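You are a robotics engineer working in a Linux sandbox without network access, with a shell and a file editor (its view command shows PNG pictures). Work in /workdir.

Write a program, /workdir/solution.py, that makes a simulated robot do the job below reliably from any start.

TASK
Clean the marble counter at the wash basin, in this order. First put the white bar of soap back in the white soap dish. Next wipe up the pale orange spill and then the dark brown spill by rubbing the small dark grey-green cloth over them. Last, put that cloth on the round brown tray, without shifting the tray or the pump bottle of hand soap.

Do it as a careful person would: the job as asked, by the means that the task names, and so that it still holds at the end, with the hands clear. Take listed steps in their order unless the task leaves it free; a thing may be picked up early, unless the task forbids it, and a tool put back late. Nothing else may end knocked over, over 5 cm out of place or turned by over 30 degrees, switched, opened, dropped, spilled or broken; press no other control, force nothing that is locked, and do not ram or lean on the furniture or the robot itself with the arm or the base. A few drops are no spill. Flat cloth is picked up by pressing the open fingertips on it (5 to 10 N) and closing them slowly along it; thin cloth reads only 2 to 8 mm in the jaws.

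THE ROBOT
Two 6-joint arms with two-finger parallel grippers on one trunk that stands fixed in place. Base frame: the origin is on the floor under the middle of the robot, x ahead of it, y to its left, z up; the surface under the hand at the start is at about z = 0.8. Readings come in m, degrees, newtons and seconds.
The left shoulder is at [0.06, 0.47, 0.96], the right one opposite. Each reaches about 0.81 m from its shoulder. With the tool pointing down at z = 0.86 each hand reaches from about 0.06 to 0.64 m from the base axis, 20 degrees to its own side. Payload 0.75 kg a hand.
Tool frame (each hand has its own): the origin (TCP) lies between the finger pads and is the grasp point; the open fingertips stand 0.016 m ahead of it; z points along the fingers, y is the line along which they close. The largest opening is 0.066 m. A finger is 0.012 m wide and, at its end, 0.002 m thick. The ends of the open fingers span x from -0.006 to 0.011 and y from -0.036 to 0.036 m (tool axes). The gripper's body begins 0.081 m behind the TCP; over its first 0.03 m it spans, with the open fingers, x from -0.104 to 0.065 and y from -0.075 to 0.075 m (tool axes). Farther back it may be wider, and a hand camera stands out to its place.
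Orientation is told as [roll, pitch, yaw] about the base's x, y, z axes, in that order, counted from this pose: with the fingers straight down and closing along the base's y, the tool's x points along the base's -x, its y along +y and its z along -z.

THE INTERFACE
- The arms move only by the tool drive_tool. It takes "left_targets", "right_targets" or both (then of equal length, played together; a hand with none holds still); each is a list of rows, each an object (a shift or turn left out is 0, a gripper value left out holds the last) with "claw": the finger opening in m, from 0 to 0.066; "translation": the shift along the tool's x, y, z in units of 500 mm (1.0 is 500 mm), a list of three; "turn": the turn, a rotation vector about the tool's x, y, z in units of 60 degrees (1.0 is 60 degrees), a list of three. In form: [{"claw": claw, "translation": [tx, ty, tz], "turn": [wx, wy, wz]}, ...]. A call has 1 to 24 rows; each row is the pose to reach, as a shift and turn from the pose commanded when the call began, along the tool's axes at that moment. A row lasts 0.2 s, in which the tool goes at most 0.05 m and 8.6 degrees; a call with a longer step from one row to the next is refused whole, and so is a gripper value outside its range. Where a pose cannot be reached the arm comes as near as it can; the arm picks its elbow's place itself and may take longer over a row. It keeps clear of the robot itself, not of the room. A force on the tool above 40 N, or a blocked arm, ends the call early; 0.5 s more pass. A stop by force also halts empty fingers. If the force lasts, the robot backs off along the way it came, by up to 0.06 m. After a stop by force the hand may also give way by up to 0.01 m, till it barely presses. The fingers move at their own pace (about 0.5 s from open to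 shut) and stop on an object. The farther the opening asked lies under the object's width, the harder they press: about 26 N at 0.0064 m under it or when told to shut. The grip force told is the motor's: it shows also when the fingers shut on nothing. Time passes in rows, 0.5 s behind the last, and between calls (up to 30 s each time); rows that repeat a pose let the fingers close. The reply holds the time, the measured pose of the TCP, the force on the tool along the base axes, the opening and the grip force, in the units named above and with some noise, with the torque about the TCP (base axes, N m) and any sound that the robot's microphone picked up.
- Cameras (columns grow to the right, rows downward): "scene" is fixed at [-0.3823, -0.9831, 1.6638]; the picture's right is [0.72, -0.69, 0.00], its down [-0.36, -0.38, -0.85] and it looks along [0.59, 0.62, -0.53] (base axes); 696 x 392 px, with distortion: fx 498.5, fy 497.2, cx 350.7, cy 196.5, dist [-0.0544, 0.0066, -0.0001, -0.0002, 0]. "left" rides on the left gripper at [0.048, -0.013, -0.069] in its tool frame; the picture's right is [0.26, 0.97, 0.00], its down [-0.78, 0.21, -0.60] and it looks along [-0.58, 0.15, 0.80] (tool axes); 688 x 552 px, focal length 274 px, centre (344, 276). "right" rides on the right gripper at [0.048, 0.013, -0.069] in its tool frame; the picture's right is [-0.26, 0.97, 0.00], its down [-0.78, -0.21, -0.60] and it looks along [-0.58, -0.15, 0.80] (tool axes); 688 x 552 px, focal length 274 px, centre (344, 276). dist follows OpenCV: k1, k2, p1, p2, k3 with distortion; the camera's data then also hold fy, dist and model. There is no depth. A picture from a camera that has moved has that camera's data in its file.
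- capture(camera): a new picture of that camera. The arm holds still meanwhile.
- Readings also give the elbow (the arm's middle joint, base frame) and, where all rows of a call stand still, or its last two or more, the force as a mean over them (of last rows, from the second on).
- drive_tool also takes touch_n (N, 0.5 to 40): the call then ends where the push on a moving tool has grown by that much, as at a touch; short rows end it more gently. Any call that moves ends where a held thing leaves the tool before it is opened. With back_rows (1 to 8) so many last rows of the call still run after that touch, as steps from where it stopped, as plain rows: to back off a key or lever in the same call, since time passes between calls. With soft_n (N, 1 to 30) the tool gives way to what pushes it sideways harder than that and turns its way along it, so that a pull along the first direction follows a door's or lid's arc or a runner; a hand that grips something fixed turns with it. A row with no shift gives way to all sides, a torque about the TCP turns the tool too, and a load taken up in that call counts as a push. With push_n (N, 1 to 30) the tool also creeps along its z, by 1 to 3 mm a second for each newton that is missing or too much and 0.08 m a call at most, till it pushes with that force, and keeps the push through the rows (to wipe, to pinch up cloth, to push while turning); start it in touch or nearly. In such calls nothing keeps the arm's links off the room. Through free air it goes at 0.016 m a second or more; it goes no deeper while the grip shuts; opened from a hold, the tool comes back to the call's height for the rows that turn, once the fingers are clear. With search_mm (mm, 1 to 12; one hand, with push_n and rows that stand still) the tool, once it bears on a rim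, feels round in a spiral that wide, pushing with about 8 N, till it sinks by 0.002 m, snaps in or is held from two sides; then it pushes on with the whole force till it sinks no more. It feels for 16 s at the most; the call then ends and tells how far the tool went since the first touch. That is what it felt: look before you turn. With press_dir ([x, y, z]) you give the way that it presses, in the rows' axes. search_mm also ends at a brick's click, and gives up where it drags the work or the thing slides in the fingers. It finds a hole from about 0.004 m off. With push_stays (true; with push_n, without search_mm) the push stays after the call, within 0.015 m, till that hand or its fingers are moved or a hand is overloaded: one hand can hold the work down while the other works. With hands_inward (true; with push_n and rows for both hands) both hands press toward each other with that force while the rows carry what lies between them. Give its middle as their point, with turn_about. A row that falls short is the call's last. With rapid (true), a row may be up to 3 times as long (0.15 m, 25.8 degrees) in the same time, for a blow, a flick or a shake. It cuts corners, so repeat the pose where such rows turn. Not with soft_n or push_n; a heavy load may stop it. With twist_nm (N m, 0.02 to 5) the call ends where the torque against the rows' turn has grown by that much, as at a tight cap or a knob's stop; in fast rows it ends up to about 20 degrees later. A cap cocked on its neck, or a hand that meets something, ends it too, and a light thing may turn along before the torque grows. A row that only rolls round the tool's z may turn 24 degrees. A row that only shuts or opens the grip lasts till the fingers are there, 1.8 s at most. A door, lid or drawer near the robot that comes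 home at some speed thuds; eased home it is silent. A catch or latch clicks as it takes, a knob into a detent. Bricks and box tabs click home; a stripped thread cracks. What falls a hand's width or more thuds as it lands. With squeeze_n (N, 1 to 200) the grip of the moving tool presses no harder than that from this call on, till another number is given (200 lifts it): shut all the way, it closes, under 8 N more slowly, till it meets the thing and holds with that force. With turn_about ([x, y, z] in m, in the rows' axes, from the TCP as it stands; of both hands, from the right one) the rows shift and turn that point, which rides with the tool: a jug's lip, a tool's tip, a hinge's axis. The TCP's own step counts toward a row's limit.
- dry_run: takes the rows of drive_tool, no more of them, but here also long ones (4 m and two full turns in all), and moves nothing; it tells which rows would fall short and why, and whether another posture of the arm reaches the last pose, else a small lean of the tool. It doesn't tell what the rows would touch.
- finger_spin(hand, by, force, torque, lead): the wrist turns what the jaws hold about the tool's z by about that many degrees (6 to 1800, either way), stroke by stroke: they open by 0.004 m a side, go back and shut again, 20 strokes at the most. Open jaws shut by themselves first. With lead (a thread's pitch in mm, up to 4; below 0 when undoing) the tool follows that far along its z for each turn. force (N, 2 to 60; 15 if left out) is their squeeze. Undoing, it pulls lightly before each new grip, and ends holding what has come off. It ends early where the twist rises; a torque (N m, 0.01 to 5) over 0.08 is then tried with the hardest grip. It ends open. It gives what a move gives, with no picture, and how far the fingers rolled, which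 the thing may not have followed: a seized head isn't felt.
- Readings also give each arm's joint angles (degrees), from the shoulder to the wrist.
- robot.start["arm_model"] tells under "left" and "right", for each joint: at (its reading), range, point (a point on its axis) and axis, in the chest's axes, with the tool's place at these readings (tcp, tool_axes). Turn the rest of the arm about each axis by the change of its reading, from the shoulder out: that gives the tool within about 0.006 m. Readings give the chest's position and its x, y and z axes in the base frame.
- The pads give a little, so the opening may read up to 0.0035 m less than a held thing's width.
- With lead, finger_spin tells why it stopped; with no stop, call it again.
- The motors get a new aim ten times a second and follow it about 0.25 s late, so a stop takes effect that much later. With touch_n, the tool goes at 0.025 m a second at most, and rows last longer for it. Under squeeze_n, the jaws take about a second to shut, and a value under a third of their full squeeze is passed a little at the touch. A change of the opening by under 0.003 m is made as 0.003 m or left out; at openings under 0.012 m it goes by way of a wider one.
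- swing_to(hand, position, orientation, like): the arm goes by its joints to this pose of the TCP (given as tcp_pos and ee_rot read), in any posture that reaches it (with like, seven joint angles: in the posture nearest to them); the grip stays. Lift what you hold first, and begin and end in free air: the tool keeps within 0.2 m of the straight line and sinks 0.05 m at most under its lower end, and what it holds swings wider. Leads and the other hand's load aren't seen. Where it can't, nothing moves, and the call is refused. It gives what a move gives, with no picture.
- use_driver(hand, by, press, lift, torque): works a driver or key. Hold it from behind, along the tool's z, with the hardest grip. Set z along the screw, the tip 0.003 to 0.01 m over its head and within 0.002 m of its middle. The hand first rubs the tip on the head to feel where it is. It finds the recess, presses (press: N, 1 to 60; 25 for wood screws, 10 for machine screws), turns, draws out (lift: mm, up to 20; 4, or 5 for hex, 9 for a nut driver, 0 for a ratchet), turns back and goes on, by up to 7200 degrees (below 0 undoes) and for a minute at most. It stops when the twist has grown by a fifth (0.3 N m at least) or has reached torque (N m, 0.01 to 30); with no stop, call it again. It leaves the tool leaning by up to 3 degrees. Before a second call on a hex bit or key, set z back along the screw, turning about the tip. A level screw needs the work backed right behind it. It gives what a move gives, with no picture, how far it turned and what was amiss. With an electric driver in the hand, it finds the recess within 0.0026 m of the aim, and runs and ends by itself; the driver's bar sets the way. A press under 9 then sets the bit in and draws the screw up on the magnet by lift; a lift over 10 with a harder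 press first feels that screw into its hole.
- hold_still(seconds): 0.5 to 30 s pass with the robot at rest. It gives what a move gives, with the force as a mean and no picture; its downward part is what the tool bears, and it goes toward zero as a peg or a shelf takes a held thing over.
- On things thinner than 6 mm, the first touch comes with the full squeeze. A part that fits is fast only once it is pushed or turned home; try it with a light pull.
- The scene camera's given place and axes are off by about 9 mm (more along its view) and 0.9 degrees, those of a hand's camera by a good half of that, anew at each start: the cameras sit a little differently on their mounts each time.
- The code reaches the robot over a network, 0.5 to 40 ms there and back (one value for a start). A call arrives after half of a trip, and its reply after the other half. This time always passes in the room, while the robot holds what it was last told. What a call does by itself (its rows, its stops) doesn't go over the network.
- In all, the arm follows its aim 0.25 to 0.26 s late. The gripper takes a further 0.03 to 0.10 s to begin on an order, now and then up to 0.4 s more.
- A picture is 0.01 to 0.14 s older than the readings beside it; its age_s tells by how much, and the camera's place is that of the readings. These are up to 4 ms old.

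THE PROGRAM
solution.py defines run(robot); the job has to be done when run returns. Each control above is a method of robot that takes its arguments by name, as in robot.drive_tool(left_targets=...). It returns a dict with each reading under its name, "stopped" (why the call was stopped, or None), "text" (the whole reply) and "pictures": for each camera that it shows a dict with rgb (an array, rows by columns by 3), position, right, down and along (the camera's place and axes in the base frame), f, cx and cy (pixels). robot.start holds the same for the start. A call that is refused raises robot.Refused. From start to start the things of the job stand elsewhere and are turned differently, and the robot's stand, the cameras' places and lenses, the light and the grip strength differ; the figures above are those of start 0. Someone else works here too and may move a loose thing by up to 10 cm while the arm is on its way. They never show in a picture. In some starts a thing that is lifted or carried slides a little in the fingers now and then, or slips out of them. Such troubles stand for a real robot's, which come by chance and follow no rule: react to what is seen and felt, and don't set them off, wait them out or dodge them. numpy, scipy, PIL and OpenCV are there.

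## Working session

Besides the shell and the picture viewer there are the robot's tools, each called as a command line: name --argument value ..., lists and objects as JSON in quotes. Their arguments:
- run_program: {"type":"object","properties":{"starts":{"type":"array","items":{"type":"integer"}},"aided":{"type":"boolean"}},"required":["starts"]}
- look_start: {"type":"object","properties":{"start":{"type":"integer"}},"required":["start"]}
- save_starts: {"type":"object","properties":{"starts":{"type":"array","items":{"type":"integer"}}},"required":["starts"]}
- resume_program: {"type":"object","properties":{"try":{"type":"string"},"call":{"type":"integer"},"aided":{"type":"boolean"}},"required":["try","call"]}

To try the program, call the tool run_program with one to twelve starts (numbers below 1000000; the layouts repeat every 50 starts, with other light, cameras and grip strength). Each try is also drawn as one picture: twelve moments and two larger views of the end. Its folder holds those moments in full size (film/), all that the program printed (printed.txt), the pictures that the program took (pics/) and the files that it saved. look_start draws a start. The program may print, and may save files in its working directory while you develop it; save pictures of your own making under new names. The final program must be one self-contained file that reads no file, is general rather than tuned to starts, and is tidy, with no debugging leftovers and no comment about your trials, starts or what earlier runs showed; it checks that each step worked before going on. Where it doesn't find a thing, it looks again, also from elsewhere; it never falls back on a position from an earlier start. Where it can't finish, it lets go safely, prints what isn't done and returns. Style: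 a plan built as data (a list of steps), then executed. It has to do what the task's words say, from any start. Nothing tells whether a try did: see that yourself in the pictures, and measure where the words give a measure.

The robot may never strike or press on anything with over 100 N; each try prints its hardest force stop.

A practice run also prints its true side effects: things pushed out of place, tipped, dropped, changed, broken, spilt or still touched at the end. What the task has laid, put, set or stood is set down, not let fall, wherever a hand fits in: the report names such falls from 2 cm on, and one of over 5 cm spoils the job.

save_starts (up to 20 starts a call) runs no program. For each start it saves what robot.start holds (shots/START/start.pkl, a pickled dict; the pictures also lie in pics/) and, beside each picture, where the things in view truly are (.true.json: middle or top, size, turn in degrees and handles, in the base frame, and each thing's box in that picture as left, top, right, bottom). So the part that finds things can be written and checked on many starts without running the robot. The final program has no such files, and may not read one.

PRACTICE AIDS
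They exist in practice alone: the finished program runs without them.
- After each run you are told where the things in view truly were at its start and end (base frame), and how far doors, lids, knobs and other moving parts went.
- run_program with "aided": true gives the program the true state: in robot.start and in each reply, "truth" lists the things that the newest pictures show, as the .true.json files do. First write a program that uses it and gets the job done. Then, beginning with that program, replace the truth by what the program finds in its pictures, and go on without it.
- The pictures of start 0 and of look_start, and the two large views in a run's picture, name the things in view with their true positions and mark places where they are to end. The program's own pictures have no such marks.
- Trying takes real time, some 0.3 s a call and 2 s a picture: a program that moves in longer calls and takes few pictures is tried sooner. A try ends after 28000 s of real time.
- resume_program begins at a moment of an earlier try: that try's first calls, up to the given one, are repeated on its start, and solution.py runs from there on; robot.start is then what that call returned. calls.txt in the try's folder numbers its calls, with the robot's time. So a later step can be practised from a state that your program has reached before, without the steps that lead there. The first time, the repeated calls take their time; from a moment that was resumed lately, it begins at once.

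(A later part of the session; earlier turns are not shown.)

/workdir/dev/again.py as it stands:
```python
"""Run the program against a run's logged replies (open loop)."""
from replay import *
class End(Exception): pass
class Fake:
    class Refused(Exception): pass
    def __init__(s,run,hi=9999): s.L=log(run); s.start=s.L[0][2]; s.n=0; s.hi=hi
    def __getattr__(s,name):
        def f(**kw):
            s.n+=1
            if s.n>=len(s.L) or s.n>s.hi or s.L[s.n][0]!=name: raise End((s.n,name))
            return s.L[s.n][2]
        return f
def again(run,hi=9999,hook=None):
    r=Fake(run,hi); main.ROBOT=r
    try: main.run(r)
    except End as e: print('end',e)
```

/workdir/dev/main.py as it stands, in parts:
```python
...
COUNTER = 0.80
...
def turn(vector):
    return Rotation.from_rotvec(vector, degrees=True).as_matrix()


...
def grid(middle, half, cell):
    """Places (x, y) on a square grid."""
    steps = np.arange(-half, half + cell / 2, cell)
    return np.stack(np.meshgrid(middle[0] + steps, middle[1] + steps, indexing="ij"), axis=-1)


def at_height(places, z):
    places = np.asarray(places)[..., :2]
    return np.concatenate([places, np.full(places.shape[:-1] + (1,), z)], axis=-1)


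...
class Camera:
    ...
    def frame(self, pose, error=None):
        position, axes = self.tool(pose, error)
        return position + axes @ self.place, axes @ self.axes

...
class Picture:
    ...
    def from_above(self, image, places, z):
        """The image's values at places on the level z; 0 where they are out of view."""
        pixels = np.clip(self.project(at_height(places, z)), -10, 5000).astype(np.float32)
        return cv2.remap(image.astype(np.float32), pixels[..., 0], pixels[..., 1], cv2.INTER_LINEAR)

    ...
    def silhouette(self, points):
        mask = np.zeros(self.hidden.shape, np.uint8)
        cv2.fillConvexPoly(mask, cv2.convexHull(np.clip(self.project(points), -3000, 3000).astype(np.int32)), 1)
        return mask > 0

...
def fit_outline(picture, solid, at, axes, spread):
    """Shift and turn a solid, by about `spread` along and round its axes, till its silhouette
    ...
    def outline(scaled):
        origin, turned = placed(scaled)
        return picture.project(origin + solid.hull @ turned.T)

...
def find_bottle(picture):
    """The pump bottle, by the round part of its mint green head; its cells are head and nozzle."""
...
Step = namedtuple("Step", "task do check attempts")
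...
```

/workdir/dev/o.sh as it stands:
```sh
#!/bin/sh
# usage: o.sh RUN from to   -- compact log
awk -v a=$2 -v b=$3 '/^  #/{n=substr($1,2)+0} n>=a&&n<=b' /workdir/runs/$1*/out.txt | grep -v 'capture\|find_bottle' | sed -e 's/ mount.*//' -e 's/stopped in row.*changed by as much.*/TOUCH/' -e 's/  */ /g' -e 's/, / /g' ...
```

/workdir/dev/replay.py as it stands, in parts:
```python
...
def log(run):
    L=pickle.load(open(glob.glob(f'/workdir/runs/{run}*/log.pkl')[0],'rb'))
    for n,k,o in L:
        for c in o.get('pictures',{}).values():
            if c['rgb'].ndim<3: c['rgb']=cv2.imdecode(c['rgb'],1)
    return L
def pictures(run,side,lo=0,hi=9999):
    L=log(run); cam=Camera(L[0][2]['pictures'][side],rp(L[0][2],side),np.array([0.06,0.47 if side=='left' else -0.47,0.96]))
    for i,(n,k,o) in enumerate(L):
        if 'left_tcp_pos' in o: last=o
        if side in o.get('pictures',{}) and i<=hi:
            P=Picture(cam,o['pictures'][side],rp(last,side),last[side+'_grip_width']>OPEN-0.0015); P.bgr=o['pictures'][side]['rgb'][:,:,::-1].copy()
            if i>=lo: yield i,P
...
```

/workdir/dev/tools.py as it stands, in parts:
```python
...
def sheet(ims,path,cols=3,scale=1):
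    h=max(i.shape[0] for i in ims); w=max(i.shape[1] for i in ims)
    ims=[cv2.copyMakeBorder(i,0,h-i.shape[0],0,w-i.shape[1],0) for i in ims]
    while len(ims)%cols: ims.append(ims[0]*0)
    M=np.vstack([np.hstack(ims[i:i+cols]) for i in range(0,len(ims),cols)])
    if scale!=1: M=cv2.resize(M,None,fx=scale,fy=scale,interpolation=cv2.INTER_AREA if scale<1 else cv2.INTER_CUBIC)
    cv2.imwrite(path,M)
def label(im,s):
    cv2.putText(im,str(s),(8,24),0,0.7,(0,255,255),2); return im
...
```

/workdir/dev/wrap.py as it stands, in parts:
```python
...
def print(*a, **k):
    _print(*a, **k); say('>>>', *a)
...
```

run_program --starts '[3,7,11,1,6,10,15,19]'

```text
start 3: the program ran to its end; ended at 209 s after 139 calls; force stops 0; side effects: none; picture: runs/011_start3/film.png
truly, at the start (base frame, m): bar of soap middle [0.376, -0.45, 0.815], turned -153.0 degrees; soap dish top [0.545, -0.524, 0.81], turned 84.0 degrees; cleaning cloth middle [0.744, 0.461, 0.81], its own corners [[0.692, 0.517, 0.818], [0.698, 0.525, 0.822], [0.776, 0.52, 0.803], [0.773, 0.514, 0.801]], 18% lying open; round tray top [0.43, -0.22, 0.804], turned -90.0 degrees; soap pump middle [0.469, -0.193, 0.98], slid to -0.0 (shut 0.0, open 0.012); pump collar middle [0.47, -0.195, 0.883], turned -90.0 degrees; hand soap bottle middle [0.47, -0.195, 0.871], turned -90.0 degrees; round tray middle [0.43, -0.22, 0.812], turned -90.0 degrees; soap dish middle [0.545, -0.524, 0.812], turned 84.0 degrees; sponge middle [0.72, -0.33, 0.816]
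truly, at the end (base frame, m): bar of soap middle [0.541, -0.527, 0.824], turned -95.0 degrees; soap dish top [0.545, -0.524, 0.81], turned 84.0 degrees; cleaning cloth middle [0.385, -0.28, 0.823], its own corners [[0.326, -0.251, 0.827], [0.331, -0.234, 0.832], [0.387, -0.234, 0.805], [0.385, -0.244, 0.806]], 14% lying open; soap pump middle [0.469, -0.193, 0.98], slid to -0.0 (shut 0.0, open 0.012); pump collar middle [0.47, -0.195, 0.883], turned -90.0 degrees; hand soap bottle middle [0.47, -0.195, 0.871], turned -90.0 degrees; round tray middle [0.43, -0.22, 0.812], turned -90.0 degrees; soap dish middle [0.545, -0.524, 0.812], turned 84.0 degrees; left towel ring middle [0.454, 0.444, 0.657], turned to 0.0 degrees (shut 0.0, open 90.0)
truly, parts that move: soap pump slides from 0 (shut) to 12 (open) mm: -0 at the start, -0 to -0 on the way, -0 at the end; left towel ring turns from 0 (shut) to 90 (open) degrees: 0 at the start, 0 to 0 on the way, 0 at the end; top drawer unit drawer slides from 0 (shut) to 333 (open) mm: 0 at the start, 0 to 0 on the way, 0 at the end; tap lever turns from 0 (shut) to 25 (open) degrees: -0 at the start, -0 to -0 on the way, -0 at the end; tap temperature swivel turns from -40 (shut) to 40 (open) degrees: 14 at the start, 14 to 14 on the way, 14 at the end; pop-up waste slides from 0 (shut) to 11 (open) mm: -0 at the start, -0 to -0 on the way, -0 at the end
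The job is done.

start 7: the program ran to its end; ended at 223 s after 142 calls; force stops 0; side effects: none; picture: runs/011_start7/film.png
truly, at the start (base frame, m): bar of soap middle [0.416, -0.507, 0.815], turned 94.0 degrees; soap dish top [0.556, -0.608, 0.81], turned -52.0 degrees; cleaning cloth middle [0.695, 0.411, 0.81], its own corners [[0.642, 0.466, 0.818], [0.648, 0.475, 0.822], [0.726, 0.469, 0.803], [0.723, 0.464, 0.801]], 18% lying open; round tray top [0.38, -0.27, 0.804], turned -90.0 degrees; soap pump middle [0.419, -0.243, 0.98], slid to -0.0 (shut 0.0, open 0.012); pump collar middle [0.42, -0.245, 0.883], turned -90.0 degrees; hand soap bottle middle [0.42, -0.245, 0.871], turned -90.0 degrees; round tray middle [0.38, -0.27, 0.812], turned -90.0 degrees; sponge middle [0.67, -0.38, 0.816]; soap dish middle [0.556, -0.608, 0.812], turned -52.0 degrees; toothbrush middle [0.69, -0.57, 0.808], turned -82.0 degrees
truly, at the end (base frame, m): bar of soap middle [0.555, -0.607, 0.824], turned 130.0 degrees; soap dish top [0.556, -0.608, 0.81], turned -52.0 degrees; cleaning cloth middle [0.331, -0.326, 0.825], its own corners [[0.272, -0.289, 0.823], [0.271, -0.276, 0.835], [0.325, -0.289, 0.805], [0.331, -0.3, 0.805]], 14% lying open; round tray top [0.38, -0.27, 0.804], turned -90.0 degrees; soap pump middle [0.419, -0.243, 0.98], slid to -0.0 (shut 0.0, open 0.012); hand soap bottle middle [0.42, -0.245, 0.871], turned -90.0 degrees; round tray middle [0.38, -0.27, 0.812], turned -90.0 degrees; soap dish middle [0.556, -0.608, 0.812], turned -52.0 degrees; sponge middle [0.67, -0.38, 0.816]; left towel ring middle [0.404, 0.394, 0.657], turned to 0.0 degrees (shut 0.0, open 90.0)
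truly, parts that move: soap pump slides from 0 (shut) to 12 (open) mm: -0 at the start, -0 to -0 on the way, -0 at the end; left towel ring turns from 0 (shut) to 90 (open) degrees: 0 at the start, 0 to 0 on the way, 0 at the end; second drawer unit drawer slides from 0 (shut) to 333 (open) mm: 0 at the start, 0 to 0 on the way, 0 at the end; tap temperature swivel turns from -40 (shut) to 40 (open) degrees: 14 at the start, 14 to 14 on the way, 14 at the end; tap lever turns from 0 (shut) to 25 (open) degrees: -0 at the start, -0 to -0 on the way, -0 at the end; pop-up waste slides from 0 (shut) to 11 (open) mm: -0 at the start, -0 to -0 on the way, -0 at the end
The job is done.

start 11: the program ran to its end; ended at 213 s after 139 calls; force stops 0; side effects: none; picture: runs/011_start11/film.png
truly, at the start (base frame, m): bar of soap middle [0.429, -0.371, 0.815], turned 16.0 degrees; soap dish top [0.633, -0.465, 0.81], turned -126.0 degrees; cleaning cloth middle [0.745, 0.511, 0.81], its own corners [[0.692, 0.566, 0.818], [0.698, 0.575, 0.822], [0.776, 0.569, 0.803], [0.773, 0.564, 0.801]], 18% lying open; round tray top [0.43, -0.17, 0.804], turned -90.0 degrees; soap pump middle [0.469, -0.143, 0.98], slid to -0.0 (shut 0.0, open 0.012); pump collar middle [0.47, -0.145, 0.883], turned -90.0 degrees; hand soap bottle middle [0.47, -0.145, 0.871], turned -90.0 degrees; round tray middle [0.43, -0.17, 0.812], turned -90.0 degrees
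truly, at the end (base frame, m): bar of soap middle [0.633, -0.467, 0.824], turned 53.0 degrees; soap dish top [0.633, -0.465, 0.81], turned -126.0 degrees; cleaning cloth middle [0.392, -0.25, 0.825], its own corners [[0.364, -0.192, 0.815], [0.377, -0.182, 0.809], [0.398, -0.239, 0.805], [0.384, -0.245, 0.805]], 15% lying open; round tray top [0.43, -0.17, 0.804], turned -90.0 degrees; soap pump middle [0.469, -0.143, 0.98], slid to -0.0 (shut 0.0, open 0.012); pump collar middle [0.47, -0.145, 0.883], turned -90.0 degrees; hand soap bottle middle [0.47, -0.145, 0.871], turned -90.0 degrees; round tray middle [0.43, -0.17, 0.812], turned -90.0 degrees; soap dish middle [0.633, -0.465, 0.812], turned -126.0 degrees; left towel ring middle [0.454, 0.494, 0.657], turned to 0.0 degrees (shut 0.0, open 90.0)
truly, parts that move: soap pump slides from 0 (shut) to 12 (open) mm: -0 at the start, -0 to -0 on the way, -0 at the end; left towel ring turns from 0 (shut) to 90 (open) degrees: 0 at the start, 0 to 0 on the way, 0 at the end; tap lever turns from 0 (shut) to 25 (open) degrees: -0 at the start, -0 to -0 on the way, -0 at the end; pop-up waste slides from 0 (shut) to 11 (open) mm: -0 at the start, -0 to -0 on the way, -0 at the end
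The job is done.

start 1: the program ran to its end; ended at 216 s after 136 calls; force stops 0; side effects: none; picture: runs/011_start1/film.png
truly, at the start (base frame, m): bar of soap middle [0.319, -0.542, 0.815], turned -55.0 degrees; soap dish top [0.595, -0.465, 0.81], turned 89.0 degrees; cleaning cloth middle [0.695, 0.461, 0.81], its own corners [[0.642, 0.516, 0.818], [0.648, 0.525, 0.822], [0.726, 0.519, 0.803], [0.723, 0.514, 0.801]], 18% lying open; round tray top [0.38, -0.22, 0.804], turned -90.0 degrees; soap pump middle [0.419, -0.193, 0.98], slid to -0.0 (shut 0.0, open 0.012); pump collar middle [0.42, -0.195, 0.883], turned -90.0 degrees; hand soap bottle middle [0.42, -0.195, 0.871], turned -90.0 degrees; round tray middle [0.38, -0.22, 0.812], turned -90.0 degrees
truly, at the end (base frame, m): bar of soap middle [0.596, -0.469, 0.824], turned -91.0 degrees; soap dish top [0.595, -0.465, 0.81], turned 89.0 degrees; cleaning cloth middle [0.336, -0.27, 0.824], its own corners [[0.282, -0.231, 0.837], [0.29, -0.218, 0.829], [0.348, -0.227, 0.805], [0.335, -0.248, 0.805]], 15% lying open; round tray top [0.38, -0.22, 0.804], turned -90.0 degrees; soap pump middle [0.419, -0.193, 0.98], slid to -0.0 (shut 0.0, open 0.012); pump collar middle [0.42, -0.195, 0.883], turned -90.0 degrees; hand soap bottle middle [0.42, -0.195, 0.871], turned -90.0 degrees; round tray middle [0.38, -0.22, 0.812], turned -90.0 degrees; soap dish middle [0.595, -0.465, 0.812], turned 89.0 degrees; left towel ring middle [0.404, 0.444, 0.657], turned to 0.0 degrees (shut 0.0, open 90.0); sponge middle [0.67, -0.33, 0.816]; toothbrush middle [0.69, -0.52, 0.808], turned -82.0 degrees
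truly, parts that move: soap pump slides from 0 (shut) to 12 (open) mm: -0 at the start, -0 to -0 on the way, -0 at the end; left towel ring turns from 0 (shut) to 90 (open) degrees: 0 at the start, 0 to 0 on the way, 0 at the end; right towel ring turns from 0 (shut) to 90 (open) degrees: 0 at the start, 0 to 0 on the way, 0 at the end; tap temperature swivel turns from -40 (shut) to 40 (open) degrees: 14 at the start, 14 to 14 on the way, 14 at the end; tap lever turns from 0 (shut) to 25 (open) degrees: -0 at the start, -0 to -0 on the way, -0 at the end; pop-up waste slides from 0 (shut) to 11 (open) mm: -0 at the start, -0 to -0 on the way, -0 at the end
The job is done.

start 6: the program ran to its end; ended at 222 s after 140 calls; force stops 0; side effects: none; picture: runs/011_start6/film.png
truly, at the start (base frame, m): bar of soap middle [0.33, -0.469, 0.815], turned 108.0 degrees; soap dish top [0.553, -0.482, 0.81], turned 123.0 degrees; cleaning cloth middle [0.695, 0.461, 0.81], its own corners [[0.642, 0.516, 0.818], [0.648, 0.525, 0.822], [0.726, 0.519, 0.803], [0.723, 0.514, 0.801]], 18% lying open; round tray top [0.38, -0.22, 0.804], turned -90.0 degrees; soap pump middle [0.419, -0.193, 0.98], slid to -0.0 (shut 0.0, open 0.012); pump collar middle [0.42, -0.195, 0.883], turned -90.0 degrees; hand soap bottle middle [0.42, -0.195, 0.871], turned -90.0 degrees; round tray middle [0.38, -0.22, 0.812], turned -90.0 degrees; soap dish middle [0.553, -0.482, 0.812], turned 123.0 degrees; sponge middle [0.67, -0.33, 0.816]; top drawer unit drawer middle [0.382, -0.463, 0.657], slid to 0.0 (shut 0.0, open 0.333); toothbrush middle [0.69, -0.52, 0.808], turned -82.0 degrees
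truly, at the end (base frame, m): bar of soap middle [0.551, -0.483, 0.824], turned 126.0 degrees; soap dish top [0.553, -0.482, 0.81], turned 123.0 degrees; cleaning cloth middle [0.333, -0.253, 0.822], its own corners [[0.282, -0.209, 0.822], [0.289, -0.197, 0.825], [0.351, -0.238, 0.805], [0.33, -0.244, 0.811]], 15% lying open; soap pump middle [0.419, -0.193, 0.98], slid to -0.0 (shut 0.0, open 0.012); pump collar middle [0.42, -0.195, 0.883], turned -90.0 degrees; hand soap bottle middle [0.42, -0.195, 0.871], turned -90.0 degrees; round tray middle [0.38, -0.22, 0.812], turned -90.0 degrees; soap dish middle [0.553, -0.482, 0.812], turned 123.0 degrees; sponge middle [0.67, -0.33, 0.816]; left towel ring middle [0.404, 0.444, 0.657], turned to 0.0 degrees (shut 0.0, open 90.0); top drawer unit drawer middle [0.382, -0.463, 0.657], slid to 0.0 (shut 0.0, open 0.333); toothbrush middle [0.69, -0.52, 0.808], turned -82.0 degrees
truly, parts that move: soap pump slides from 0 (shut) to 12 (open) mm: -0 at the start, -0 to -0 on the way, -0 at the end; top drawer unit drawer slides from 0 (shut) to 333 (open) mm: 0 at the start, 0 to 0 on the way, 0 at the end; left towel ring turns from 0 (shut) to 90 (open) degrees: 0 at the start, 0 to 0 on the way, 0 at the end; basin downlight switch turns from -5 (shut) to 5 (open) degrees: 5 at the start, 5 to 5 on the way, 5 at the end; second drawer unit drawer slides from 0 (shut) to 333 (open) mm: 0 at the start, 0 to 0 on the way, 0 at the end; right towel ring turns from 0 (shut) to 90 (open) degrees: 0 at the start, 0 to 0 on the way, 0 at the end; tap lever turns from 0 (shut) to 25 (open) degrees: -0 at the start, -0 to -0 on the way, -0 at the end; tap temperature swivel turns from -40 (shut) to 40 (open) degrees: 14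 at the start, 14 to 14 on the way, 14 at the end
The job is done.

start 10: the program ran to its end; ended at 208 s after 133 calls; force stops 0; side effects: none; picture: runs/011_start10/film.png
truly, at the start (base frame, m): bar of soap middle [0.395, -0.386, 0.815], turned -67.0 degrees; soap dish top [0.526, -0.491, 0.81], turned -61.0 degrees; cleaning cloth middle [0.695, 0.511, 0.81], its own corners [[0.642, 0.566, 0.818], [0.648, 0.575, 0.822], [0.726, 0.569, 0.803], [0.723, 0.564, 0.801]], 18% lying open; round tray top [0.38, -0.17, 0.804], turned -90.0 degrees; soap pump middle [0.419, -0.143, 0.98], slid to -0.0 (shut 0.0, open 0.012); pump collar middle [0.42, -0.145, 0.883], turned -90.0 degrees; hand soap bottle middle [0.42, -0.145, 0.871], turned -90.0 degrees; round tray middle [0.38, -0.17, 0.812], turned -90.0 degrees
truly, at the end (base frame, m): bar of soap middle [0.527, -0.495, 0.824], turned -60.0 degrees; soap dish top [0.526, -0.491, 0.81], turned -61.0 degrees; cleaning cloth middle [0.338, -0.236, 0.826], its own corners [[0.292, -0.189, 0.823], [0.298, -0.175, 0.831], [0.365, -0.214, 0.805], [0.358, -0.218, 0.805]], 14% lying open; round tray top [0.38, -0.17, 0.804], turned -90.0 degrees; soap dish middle [0.526, -0.491, 0.812], turned -61.0 degrees; hand soap bottle middle [0.42, -0.145, 0.871], turned -90.0 degrees; round tray middle [0.38, -0.17, 0.812], turned -90.0 degrees; top drawer unit drawer middle [0.382, -0.413, 0.657], slid to 0.0 (shut 0.0, open 0.333); left towel ring middle [0.404, 0.494, 0.657], turned to 0.0 degrees (shut 0.0, open 90.0); sponge middle [0.67, -0.28, 0.816]; toothbrush middle [0.69, -0.47, 0.808], turned -82.0 degrees
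truly, parts that move: soap pump slides from 0 (shut) to 12 (open) mm: -0 at the start, -0 to -0 on the way, -0 at the end; left towel ring turns from 0 (shut) to 90 (open) degrees: 0 at the start, 0 to 0 on the way, 0 at the end; top drawer unit drawer slides from 0 (shut) to 333 (open) mm: 0 at the start, 0 to 0 on the way, 0 at the end; second drawer unit drawer slides from 0 (shut) to 333 (open) mm: 0 at the start, 0 to 0 on the way, 0 at the end; tap lever turns from 0 (shut) to 25 (open) degrees: -0 at the start, -0 to -0 on the way, -0 at the end; tap temperature swivel turns from -40 (shut) to 40 (open) degrees: 14 at the start, 14 to 14 on the way, 14 at the end; pop-up waste slides from 0 (shut) to 11 (open) mm: -0 at the start, -0 to -0 on the way, -0 at the end
The job is done.

start 15: the program ran to its end; ended at 259 s after 165 calls; force stops 0; side effects: none; picture: runs/011_start15/film.png
truly, at the start (base frame, m): bar of soap middle [0.455, -0.517, 0.815], turned 114.0 degrees; soap dish top [0.609, -0.518, 0.81], turned 66.0 degrees; cleaning cloth middle [0.744, 0.461, 0.81], its own corners [[0.692, 0.517, 0.818], [0.698, 0.525, 0.822], [0.776, 0.52, 0.803], [0.773, 0.514, 0.801]], 18% lying open; round tray top [0.43, -0.22, 0.804], turned -90.0 degrees; soap pump middle [0.469, -0.193, 0.98], slid to -0.0 (shut 0.0, open 0.012); pump collar middle [0.47, -0.195, 0.883], turned -90.0 degrees; hand soap bottle middle [0.47, -0.195, 0.871], turned -90.0 degrees; round tray middle [0.43, -0.22, 0.812], turned -90.0 degrees
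truly, at the end (base frame, m): bar of soap middle [0.605, -0.52, 0.824], turned 66.0 degrees; soap dish top [0.609, -0.518, 0.81], turned 66.0 degrees; cleaning cloth middle [0.389, -0.291, 0.825], its own corners [[0.336, -0.258, 0.831], [0.34, -0.242, 0.831], [0.386, -0.259, 0.805], [0.384, -0.259, 0.805]], 14% lying open; soap pump middle [0.469, -0.193, 0.98], slid to -0.0 (shut 0.0, open 0.012); pump collar middle [0.47, -0.195, 0.883], turned -90.0 degrees; hand soap bottle middle [0.47, -0.195, 0.871], turned -90.0 degrees; round tray middle [0.43, -0.22, 0.812], turned -90.0 degrees; soap dish middle [0.609, -0.518, 0.812], turned 66.0 degrees; left towel ring middle [0.454, 0.444, 0.657], turned to 0.0 degrees (shut 0.0, open 90.0)
truly, parts that move: soap pump slides from 0 (shut) to 12 (open) mm: -0 at the start, -0 to -0 on the way, -0 at the end; left towel ring turns from 0 (shut) to 90 (open) degrees: 0 at the start, 0 to 0 on the way, 0 at the end; tap lever turns from 0 (shut) to 25 (open) degrees: -0 at the start, -0 to -0 on the way, -0 at the end; tap temperature swivel turns from -40 (shut) to 40 (open) degrees: 14 at the start, 14 to 14 on the way, 14 at the end; pop-up waste slides from 0 (shut) to 11 (open) mm: -0 at the start, -0 to -0 on the way, -0 at the end
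put the soap in the soap dish: the soap isn't where it was seen
put the soap in the soap dish: the soap has left the right hand
The job is done.

start 19: the program ran to its end; ended at 52 s after 50 calls; force stops 0; side effects: none; picture: runs/011_start19/film.png
truly, at the start (base frame, m): bar of soap middle [0.409, -0.621, 0.815], turned -129.0 degrees; soap dish top [0.573, -0.532, 0.81], turned -12.0 degrees; cleaning cloth middle [0.694, 0.411, 0.81], its own corners [[0.642, 0.467, 0.818], [0.648, 0.475, 0.822], [0.726, 0.47, 0.803], [0.723, 0.464, 0.801]], 18% lying open; round tray top [0.38, -0.27, 0.804], turned -90.0 degrees; soap pump middle [0.419, -0.243, 0.98], slid to -0.0 (shut 0.0, open 0.012); pump collar middle [0.42, -0.245, 0.883], turned -90.0 degrees; hand soap bottle middle [0.42, -0.245, 0.871], turned -90.0 degrees; round tray middle [0.38, -0.27, 0.812], turned -90.0 degrees; soap dish middle [0.573, -0.532, 0.812], turned -12.0 degrees; sponge middle [0.67, -0.38, 0.816]; toothbrush middle [0.69, -0.57, 0.808], turned -82.0 degrees
truly, at the end (base frame, m): bar of soap middle [0.409, -0.621, 0.815], turned -129.0 degrees; soap dish top [0.573, -0.532, 0.81], turned -12.0 degrees; cleaning cloth middle [0.694, 0.411, 0.81], its own corners [[0.642, 0.467, 0.818], [0.648, 0.475, 0.822], [0.726, 0.47, 0.803], [0.723, 0.464, 0.801]], 18% lying open; round tray top [0.38, -0.27, 0.804], turned -90.0 degrees; soap pump middle [0.419, -0.243, 0.98], slid to -0.0 (shut 0.0, open 0.012); pump collar middle [0.42, -0.245, 0.883], turned -90.0 degrees; hand soap bottle middle [0.42, -0.245, 0.871], turned -90.0 degrees; round tray middle [0.38, -0.27, 0.812], turned -90.0 degrees; soap dish middle [0.573, -0.532, 0.812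], turned -12.0 degrees; sponge middle [0.67, -0.38, 0.816]; left towel ring middle [0.404, 0.394, 0.657], turned to 0.0 degrees (shut 0.0, open 90.0)
truly, parts that move: soap pump slides from 0 (shut) to 12 (open) mm: -0 at the start, -0 to -0 on the way, -0 at the end; left towel ring turns from 0 (shut) to 90 (open) degrees: 0 at the start, 0 to 0 on the way, 0 at the end
find the tray and the pump bottle: the tray with the pump bottle wasn't found
find the tray and the pump bottle: the tray with the pump bottle wasn't found
Not done: find the tray and the pump bottle; put the soap in the soap dish; get the spills into the right camera's view; wipe up the pale orange spill; wipe up the dark brown spill; pass the cloth to the right hand; put the cloth on the tray
```

```bash
cd /workdir; dev/o.sh 011_start15 22 62 | cut -c1-230; cat > /tmp/b.py <<'E'
from again import *
def fit_solid(picture, solid, guess, needed):
    z = COUNTER + solid.height
    at, axes, matched = fit_outline(picture, solid, guess.at, turn([0, 0, guess.yaw]),
                                    np.array([0.03, 0.03, 0.008 if needed > 0.4 else 0.001, 1, 1, 15]))
    view = picture.camera.frame(picture.pose)[0] - at_height(at, z)
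    shape = picture.silhouette(at + solid.hull @ axes.T)
    gaps = ndimage.distance_transform_edt(~shape) * norm(view) / picture.camera.focal[0]
    ring = (gaps > 0.008) & (gaps < 0.02) & ~picture.hidden
    r=old(picture,solid,guess,needed)
    print(main.ROBOT.n,solid.name,guess.at[:2].round(3),at.round(3),'matched %.2f/%.1f dz %.3f/%.3f slant %.2f ring %.2f'%(matched,needed,at[2]-z,0.005+0.12*view[2],norm(view[:2])/view[2],(picture.marble | picture.glare)[ring].mean()),'OK' if r else '--')
    return r
old=main.fit_solid; main.fit_solid=fit_solid
again('011_start19',26)
ims=[]
for n,P in pictures('011_start19','right',1,26):
    im=P.bgr.copy(); outline(im,P.dark,(0,0,255)); outline(im,P.mint,(255,0,0)); ims.append(label(im,f'{n} {find_bottle(P) is not None}'))
sheet(ims[:8],'/workdir/viz/a.png',cols=4,scale=0.55)
E
dev/py /tmp/b.py
```

```text
 #22 t27.8 drive r 3 [0.6042 -0.5171 0.9305] [-0.9 0.8 69.9] F [-24.5 2.3 -4.0] w 0.066 
 find_solid dish [ 0.6077 -0.5193 0.824 ] 66.7 err [ 0.1 -0.2 2.3 0.9 -0.3 0.1]
 #24 t29.2 drive r 3 [0.6094 -0.5181 0.8879] [-0.2 0.8 69.2] F [0.4 1.0 4.2] w 0.066 
 find_solid dish [ 0.608 -0.5188 0.824 ] 66.6 err [ 0.1 -0.3 2.3 1.1 -0.4 0.1]
 #26 t31.6 drive r 8 [0.5294 -0.5148 1.0686] [2.1 1.5 69.0] F [1.4 1.3 -7.1] w 0.066 
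 #27 t34.7 drive r 13 [0.5166 -0.5505 1.0737] [0.8 -2.8 -9.8] F [22.2 -4.2 8.5] w 0.066 
 find_solid soap None
 soap_on_dish None
 #29 t36.9 drive r 5 [0.3607 -0.5222 1.0807] [1.1 16.2 -9.8] F [14.7 -1.1 4.1] w 0.066 
 find_solid soap [ 0.4524 -0.5163 0.815 ] 113.5 err [ 0.1 -0.3 2.3 1. -0.4 0.1]
 #31 t40.5 drive r 13 [0.4466 -0.5165 0.9835] [0.4 -1.3 -64.5] F [1.4 -0.6 6.1] w 0.066 
 find_solid soap [ 0.4526 -0.5155 0.815 ] 114.0 err [ 0.1 -0.3 2.3 1.1 -0.3 0.2]
 #33 t42.2 drive r 3 [0.4543 -0.5145 0.9032] [-1.0 -0.4 -63.8] F [2.2 -0.7 6.2] w 0.066 
 find_solid soap [ 0.4539 -0.5153 0.815 ] 114.5 err [ 0. -0.3 2.4 1.2 -0.5 0.3]
 #35 t43.4 drive r 2 [0.4542 -0.5144 0.864] [-0.7 -0.5 -63.1] F [1.6 0.5 5.8] w 0.066 
 find_solid soap None
 soap_on_dish None
 #37 t44.8 drive r 2 [0.4487 -0.5141 0.8756] [-3.0 1.0 -63.1] F [0.8 1.3 -9.1] w 0.066 
 find_solid soap None
 soap_on_dish None
>>> put the soap in the soap dish: the soap isnt where it was seen
 #39 t47.2 drive r 7 [0.4542 -0.5173 1.0759] [-2.8 0.7 -63.1] F [-0.5 1.3 -7.0] w 0.066 
 #40 t49.8 drive r 10 [0.3551 -0.5054 1.0846] [0.8 -9.0 -6.9] F [12.2 -0.8 6.6] w 0.066 
 find_solid soap [ 0.4274 -0.4538 0.815 ] 117.2 err [ 0. -0.3 2.3 1.2 -0.5 0.2]
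 #42 t53.3 drive r 12 [0.4255 -0.453 0.9823] [0.2 -1.1 -60.3] F [0.9 -1.1 5.5] w 0.066 
 find_solid soap [ 0.4276 -0.4537 0.815 ] 118.0 err [ 0. -0.3 2.3 1.2 -0.5 0.3]
 #44 t55.0 drive r 3 [0.4275 -0.4529 0.9036] [-1.1 -0.6 -59.9] F [1.5 -0.3 5.2] w 0.066 
 find_solid soap [ 0.4285 -0.4535 0.815 ] 118.1 err [-0. -0.3 2.4 1.2 -0.6 0.2]
 #46 t56.3 drive r 2 [0.4299 -0.4528 0.864] [-0.9 -0.8 -59.7] F [1.9 -0.1 6.5] w 0.066 
 find_solid soap [ 0.4286 -0.4537 0.815 ] 117.1 err [-0. -0.3 2.4 1.2 -0.6 -0. ]
 #48 t57.5 drive r 2 [0.4287 -0.4525 0.8514] [-1.0 -0.3 -59.8] F [1.5 0.2 6.5] w 0.066 
 #49 t59.3 drive r 6 {touch_n: 6} [0.4288 -0.4525 0.8238] [-1.1 -0.3 -60.4] F [2.4 0.9 6.6] w 0.066 
 #50 t61.1 drive r 3 [0.4286 -0.4528 0.8228] [-1.2 -0.3 -60.7] F [-6.0 0.2 4.1] w 0.0534 
 #51 t62.9 drive r 3 [0.423 -0.4546 0.8884] [-3.2 0.4 -60.9] F [-3.1 -2.0 -0.4] w 0.0 stopped in row 3 (right hand): the held thing left the tool; the commanded pose is now the measured one
>>> put the soap in the soap dish: the soap has left the right hand
 #52 t64.4 drive r 3 [0.4229 -0.4541 0.8882] [-3.1 0.6 -60.9] F [-0.1 1.1 0.8] w 0.066 
 #53 t66.4 drive r 7 [0.4245 -0.4543 1.0798] [-4.3 1.1 -60.8] F [-1.0 1.2 -6.6] w 0.066 
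 #54 t69.1 drive r 11 [0.3304 -0.4579 1.0877] [0.0 -9.7 2.2] F [11.1 -0.1 6.7] w 0.066 
 find_solid soap [ 0.4181 -0.4574 0.815 ] 116.3 err [ 0.1 -0.5 2.3 1.3 -0.7 0.3]
 #56 t73.0 drive r 14 [0.4169 -0.4569 0.9818] [0.3 -0.7 -60.9] F [0.2 -0.9 6.3] w 0.066 
 find_solid soap [ 0.4179 -0.4559 0.815 ] 117.8 err [-0.2 -0.3 2.4 1.1 -0.9 -0.2]
 #58 t74.7 drive r 3 [0.4191 -0.4572 0.9046] [-1.7 -0.1 -60.2] F [1.8 -0.2 7.0] w 0.066 
 find_solid soap [ 0.4177 -0.456 0.815 ] 118.0 err [-0.2 -0.3 2.3 1. -0.8 -0.1]
 #60 t76.0 drive r 2 [0.4183 -0.4552 0.8649] [-1.5 -0.3 -59.7] F [1.6 -1.2 5.4] w 0.066 
 find_solid soap [ 0.4173 -0.4565 0.815 ] 117.1 err [-0.1 -0.4 2.2 1. -0.6 0.1]
 #62 t77.4 drive r 2 [0.4175 -0.4552 0.8507] [-1.2 -0.4 -60.0] F [0.7 0.2 5.8] w 0.066 
14 tray [ 0.367 -0.29 ] [ 0.368 -0.287  0.821] matched 0.84/0.5 dz -0.003/0.047 slant 0.38 ring 0.82 OK
16 tray [ 0.369 -0.293] [ 0.369 -0.287  0.827] matched 0.76/0.5 dz 0.003/0.047 slant 0.16 ring 0.88 OK
18 tray [ 0.405 -0.315] [ 0.393 -0.309  0.85 ] matched 0.14/0.5 dz 0.026/0.046 slant 0.60 ring 0.44 --
22 tray [0.63  0.119] [0.631 0.118 0.829] matched 0.08/0.5 dz 0.005/0.045 slant 1.39 ring 0.27 --
24 tray [ 0.381 -0.302] [ 0.381 -0.298  0.827] matched 0.84/0.5 dz 0.003/0.045 slant 0.45 ring 1.00 OK
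end (27, 'drive_tool')
```

View /workdir/viz/a.png

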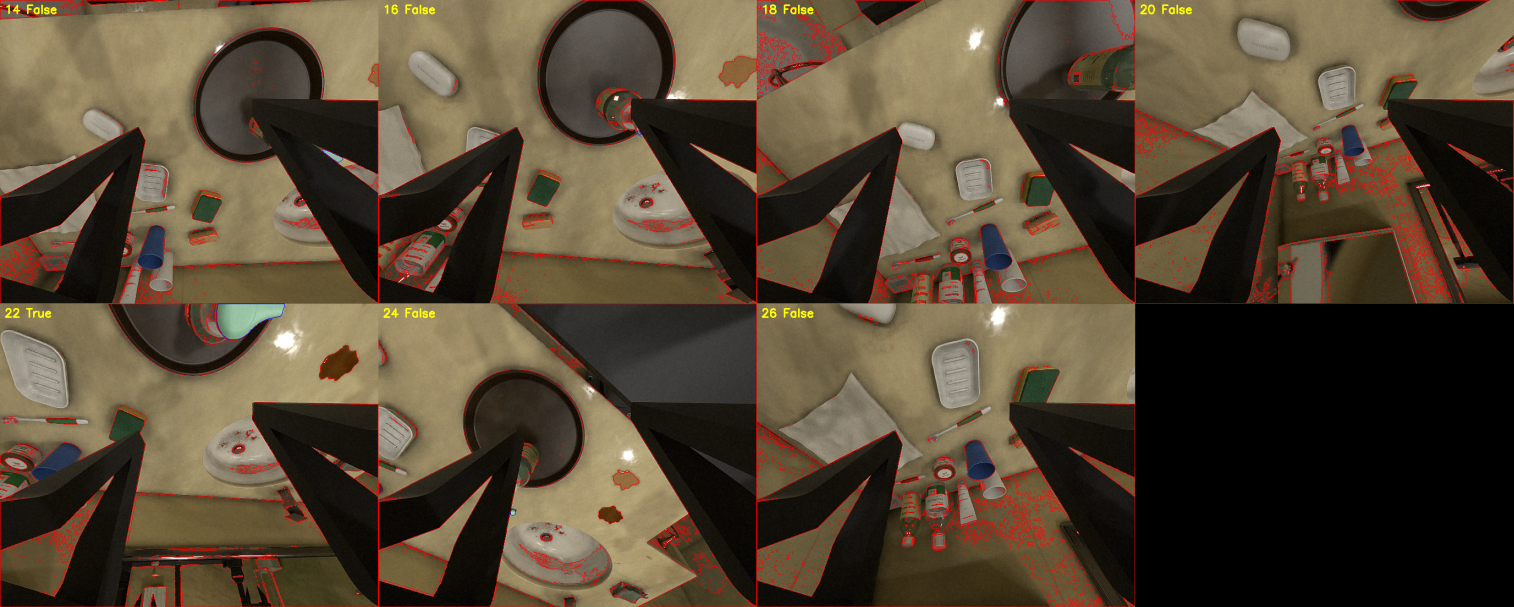

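```bash
cd /workdir; cat > /tmp/b.py <<'E'
from replay import *
import re,sys
ims=[]
for run in sys.argv[1:]:
    out=open(glob.glob(f'/workdir/runs/{run}/out.txt')[0]).read().split('\n')
    # calls after which stains / right find_cloth were logged
    n=0; marks=[]; sp={}
    for l in out:
        m=re.match(r'  #(\d+) (\w+)( right| left)?',l)
        if m: n=int(m[1]); cam=m[3]
        if 'find_spill' in l and cam==' right' and '[' in l:
            sp['o' if 'orange' in l else 'b']=np.array([float(x) for x in l.split('[')[1].split(']')[0].split()]); first=n
        if 'stains' in l: marks.append(n)
    marks=[first]+marks
    mid=(sp['o']+sp['b'])/2
    places=grid(mid,0.15,0.001)[::-1,::-1][40:260]
    L=log(run)
    row=[]
    for n,P in pictures(run,'right',first,marks[-1]):
        if n in marks:
            P.camera.error=np.array([float(x) for x in [l for l in out if 'find_spill' in l][-1].split('err [')[1].split(']')[0].split()])*[1,1,1,1,1,1e-3]
            im=np.dstack([P.from_above(P.bgr[...,c],places,0.8) for c in range(3)]).astype(np.uint8)
            tint=P.from_above(P.red-P.blue+0.12*P.light,places,0.8)
            row.append(label(im,f'{run[4:]} {n}'))
    row=row[:1]+row[-2:]+[cv2.cvtColor(np.clip(128+tint*800,0,255).astype(np.uint8),cv2.COLOR_GRAY2BGR)]
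    ims+=row
    print(run,len(marks)-1)
sheet(ims,'/workdir/viz/a.png',cols=4,scale=1)
E
cp /tmp/b.py dev/spillview.py; dev/py dev/spillview.py 011_start3 011_start7 011_start11 011_start6 011_start15
```

```text
011_start3 2
011_start7 2
011_start11 2
011_start6 2
011_start15 2
```

View /workdir/viz/a.png

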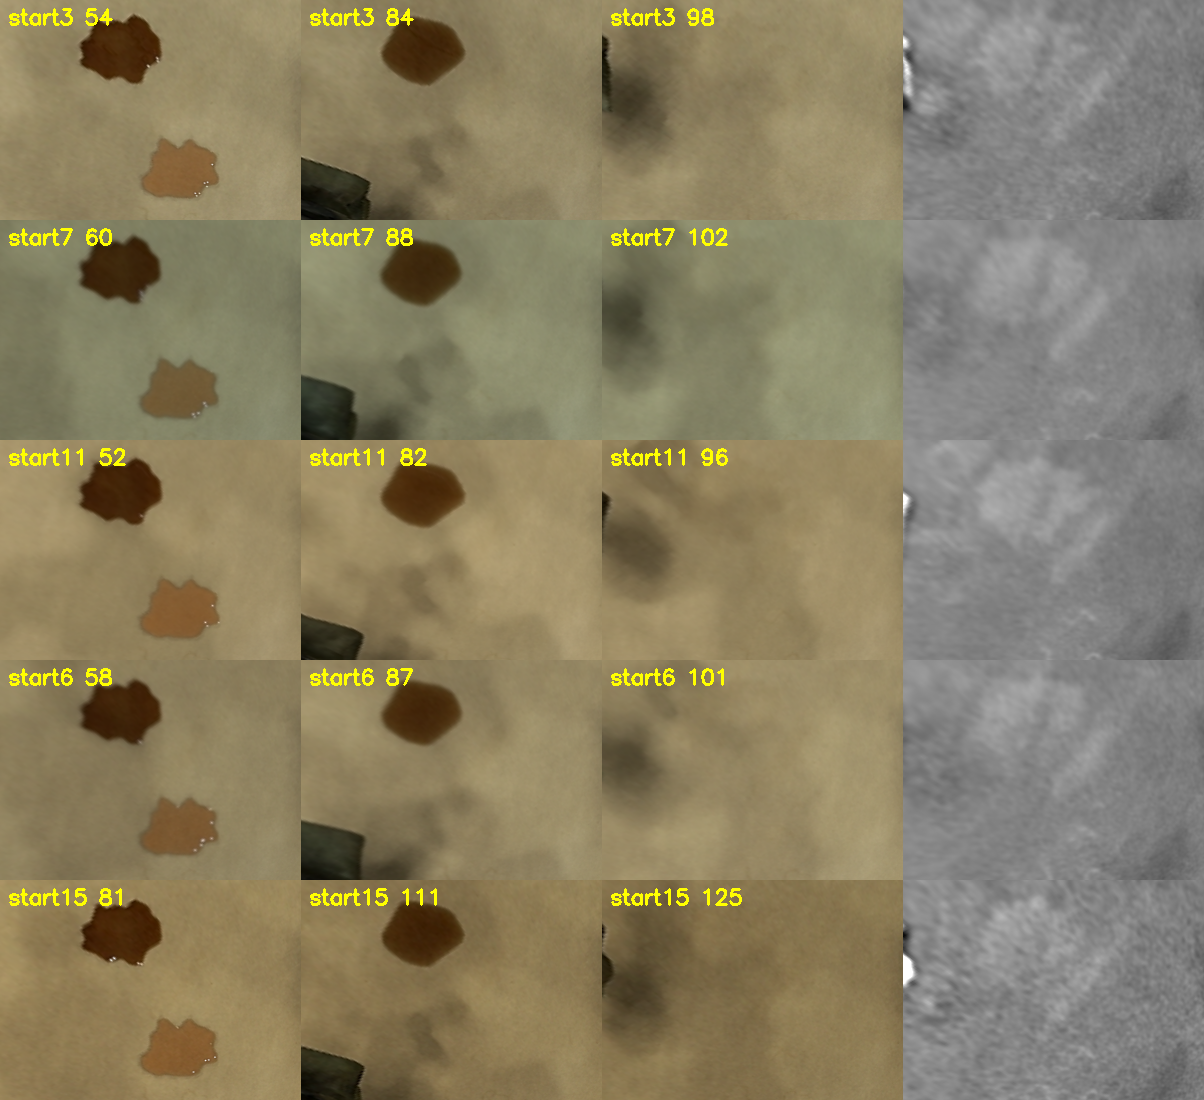

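```bash
cd /workdir; cat > /tmp/x.py <<'E'

RESUME=('011_start11',96)
PLAN=PLAN[:7]+[PLAN[6]]*2+[PLAN[5]]
PARK=Step("x",lambda j:None,lambda j:True,1)
E
cat dev/main.py /tmp/x.py dev/wrap.py > solution.py; sed -n 96,98p runs/011_start11/calls.txt | cut -c1-150
```

```text
96 149.4 s capture
97 150.3 s drive_tool
98 153.4 s drive_tool
```

resume_program --try "011_start11" --call 96

```text
start 11: the program ran to its end; ended at 245 s after 42 calls; force stops 0; side effects: cloth is still touched; picture: runs/012_start11/film.png
truly, at the start (base frame, m): bar of soap middle [0.429, -0.371, 0.815], turned 16.0 degrees; soap dish top [0.633, -0.465, 0.81], turned -126.0 degrees; cleaning cloth middle [0.745, 0.511, 0.81], its own corners [[0.692, 0.566, 0.818], [0.698, 0.575, 0.822], [0.776, 0.569, 0.803], [0.773, 0.564, 0.801]], 18% lying open; round tray top [0.43, -0.17, 0.804], turned -90.0 degrees; soap pump middle [0.469, -0.143, 0.98], slid to -0.0 (shut 0.0, open 0.012); pump collar middle [0.47, -0.145, 0.883], turned -90.0 degrees; hand soap bottle middle [0.47, -0.145, 0.871], turned -90.0 degrees; round tray middle [0.43, -0.17, 0.812], turned -90.0 degrees
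truly, at the end (base frame, m): bar of soap middle [0.633, -0.467, 0.824], turned 53.0 degrees; soap dish top [0.633, -0.465, 0.81], turned -126.0 degrees; cleaning cloth middle [0.309, 0.211, 0.873], its own corners [[0.27, 0.247, 0.888], [0.282, 0.258, 0.89], [0.307, 0.239, 0.84], [0.308, 0.225, 0.847]], 10% lying open; round tray top [0.43, -0.17, 0.804], turned -90.0 degrees; soap pump middle [0.469, -0.143, 0.98], slid to -0.0 (shut 0.0, open 0.012); pump collar middle [0.47, -0.145, 0.883], turned -90.0 degrees; hand soap bottle middle [0.47, -0.145, 0.871], turned -90.0 degrees; round tray middle [0.43, -0.17, 0.812], turned -90.0 degrees; left towel ring middle [0.454, 0.494, 0.657], turned to 0.0 degrees (shut 0.0, open 90.0)
truly, parts that move: soap pump slides from 0 (shut) to 12 (open) mm: -0 at the start, -0 to -0 on the way, -0 at the end; left towel ring turns from 0 (shut) to 90 (open) degrees: 0 at the start, 0 to 0 on the way, 0 at the end; tap lever turns from 0 (shut) to 25 (open) degrees: -0 at the start, -0 to -0 on the way, -0 at the end; tap temperature swivel turns from -40 (shut) to 40 (open) degrees: 14 at the start, 14 to 14 on the way, 14 at the end; pop-up waste slides from 0 (shut) to 11 (open) mm: -0 at the start, -0 to -0 on the way, -0 at the end
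The job is done.
```

```bash
cd /workdir; cat > /tmp/b.py <<'E'
from replay import *
import re,sys
run=sys.argv[1]
out=open(glob.glob(f'/workdir/runs/{run}/out.txt')[0]).read().split('\n')
n=0; marks=[]; sp={}
for l in out:
    m=re.match(r'  #(\d+) (\w+)( right| left)?',l)
    if m: n=int(m[1]); cam=m[3]
    if 'find_spill' in l and cam==' right' and '[' in l:
        sp['o' if 'orange' in l else 'b']=np.array([float(x) for x in l.split('[')[1].split(']')[0].split()]); first=n
    if 'stains' in l: marks.append(n)
marks=[first]+marks
mid=(sp['o']+sp['b'])/2
places=grid(mid,0.15,0.001)[::-1,::-1]
a=[];b=[]
for n,P in pictures(run,'right',first,marks[-1]):
    if n in marks:
        P.camera.error=np.array([float(x) for x in [l for l in out if 'find_spill' in l][-1].split('err [')[1].split(']')[0].split()])*[1,1,1,1,1,1e-3]
        im=np.dstack([P.from_above(P.bgr[...,c],places,0.8) for c in range(3)]).astype(np.uint8)
        tint=cv2.GaussianBlur(P.from_above(P.red-P.blue+0.12*P.light,places,0.8),(0,0),1.5)
        a.append(label(im,f'{n}')); b.append(cv2.cvtColor(np.clip(128+tint*1500,0,255).astype(np.uint8),cv2.COLOR_GRAY2BGR))
        for k in 'ob':
            d=norm(places-sp[k][:2],axis=-1); print(n,k,'in %.3f ring %.3f'%(tint[d<0.025].mean(),np.median(tint[(d>0.055)&(d<0.07)])),end='  ')
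        print()
sheet(a+b,'/workdir/viz/a.png',cols=len(a),scale=0.85)
E
cp /tmp/b.py dev/tint.py; dev/py dev/tint.py 012_start11
```

```text
52 o in 0.446 ring 0.005  52 b in 1.174 ring 0.006  
82 o in 0.009 ring 0.004  82 b in 1.046 ring 0.010  
96 o in 0.008 ring 0.001  96 b in 0.033 ring 0.013  
110 o in 0.008 ring 0.002  110 b in 0.005 ring 0.009  
124 o in 0.008 ring 0.002  124 b in 0.004 ring 0.009  
138 o in 0.006 ring 0.003  138 b in 0.012 ring 0.010  
```

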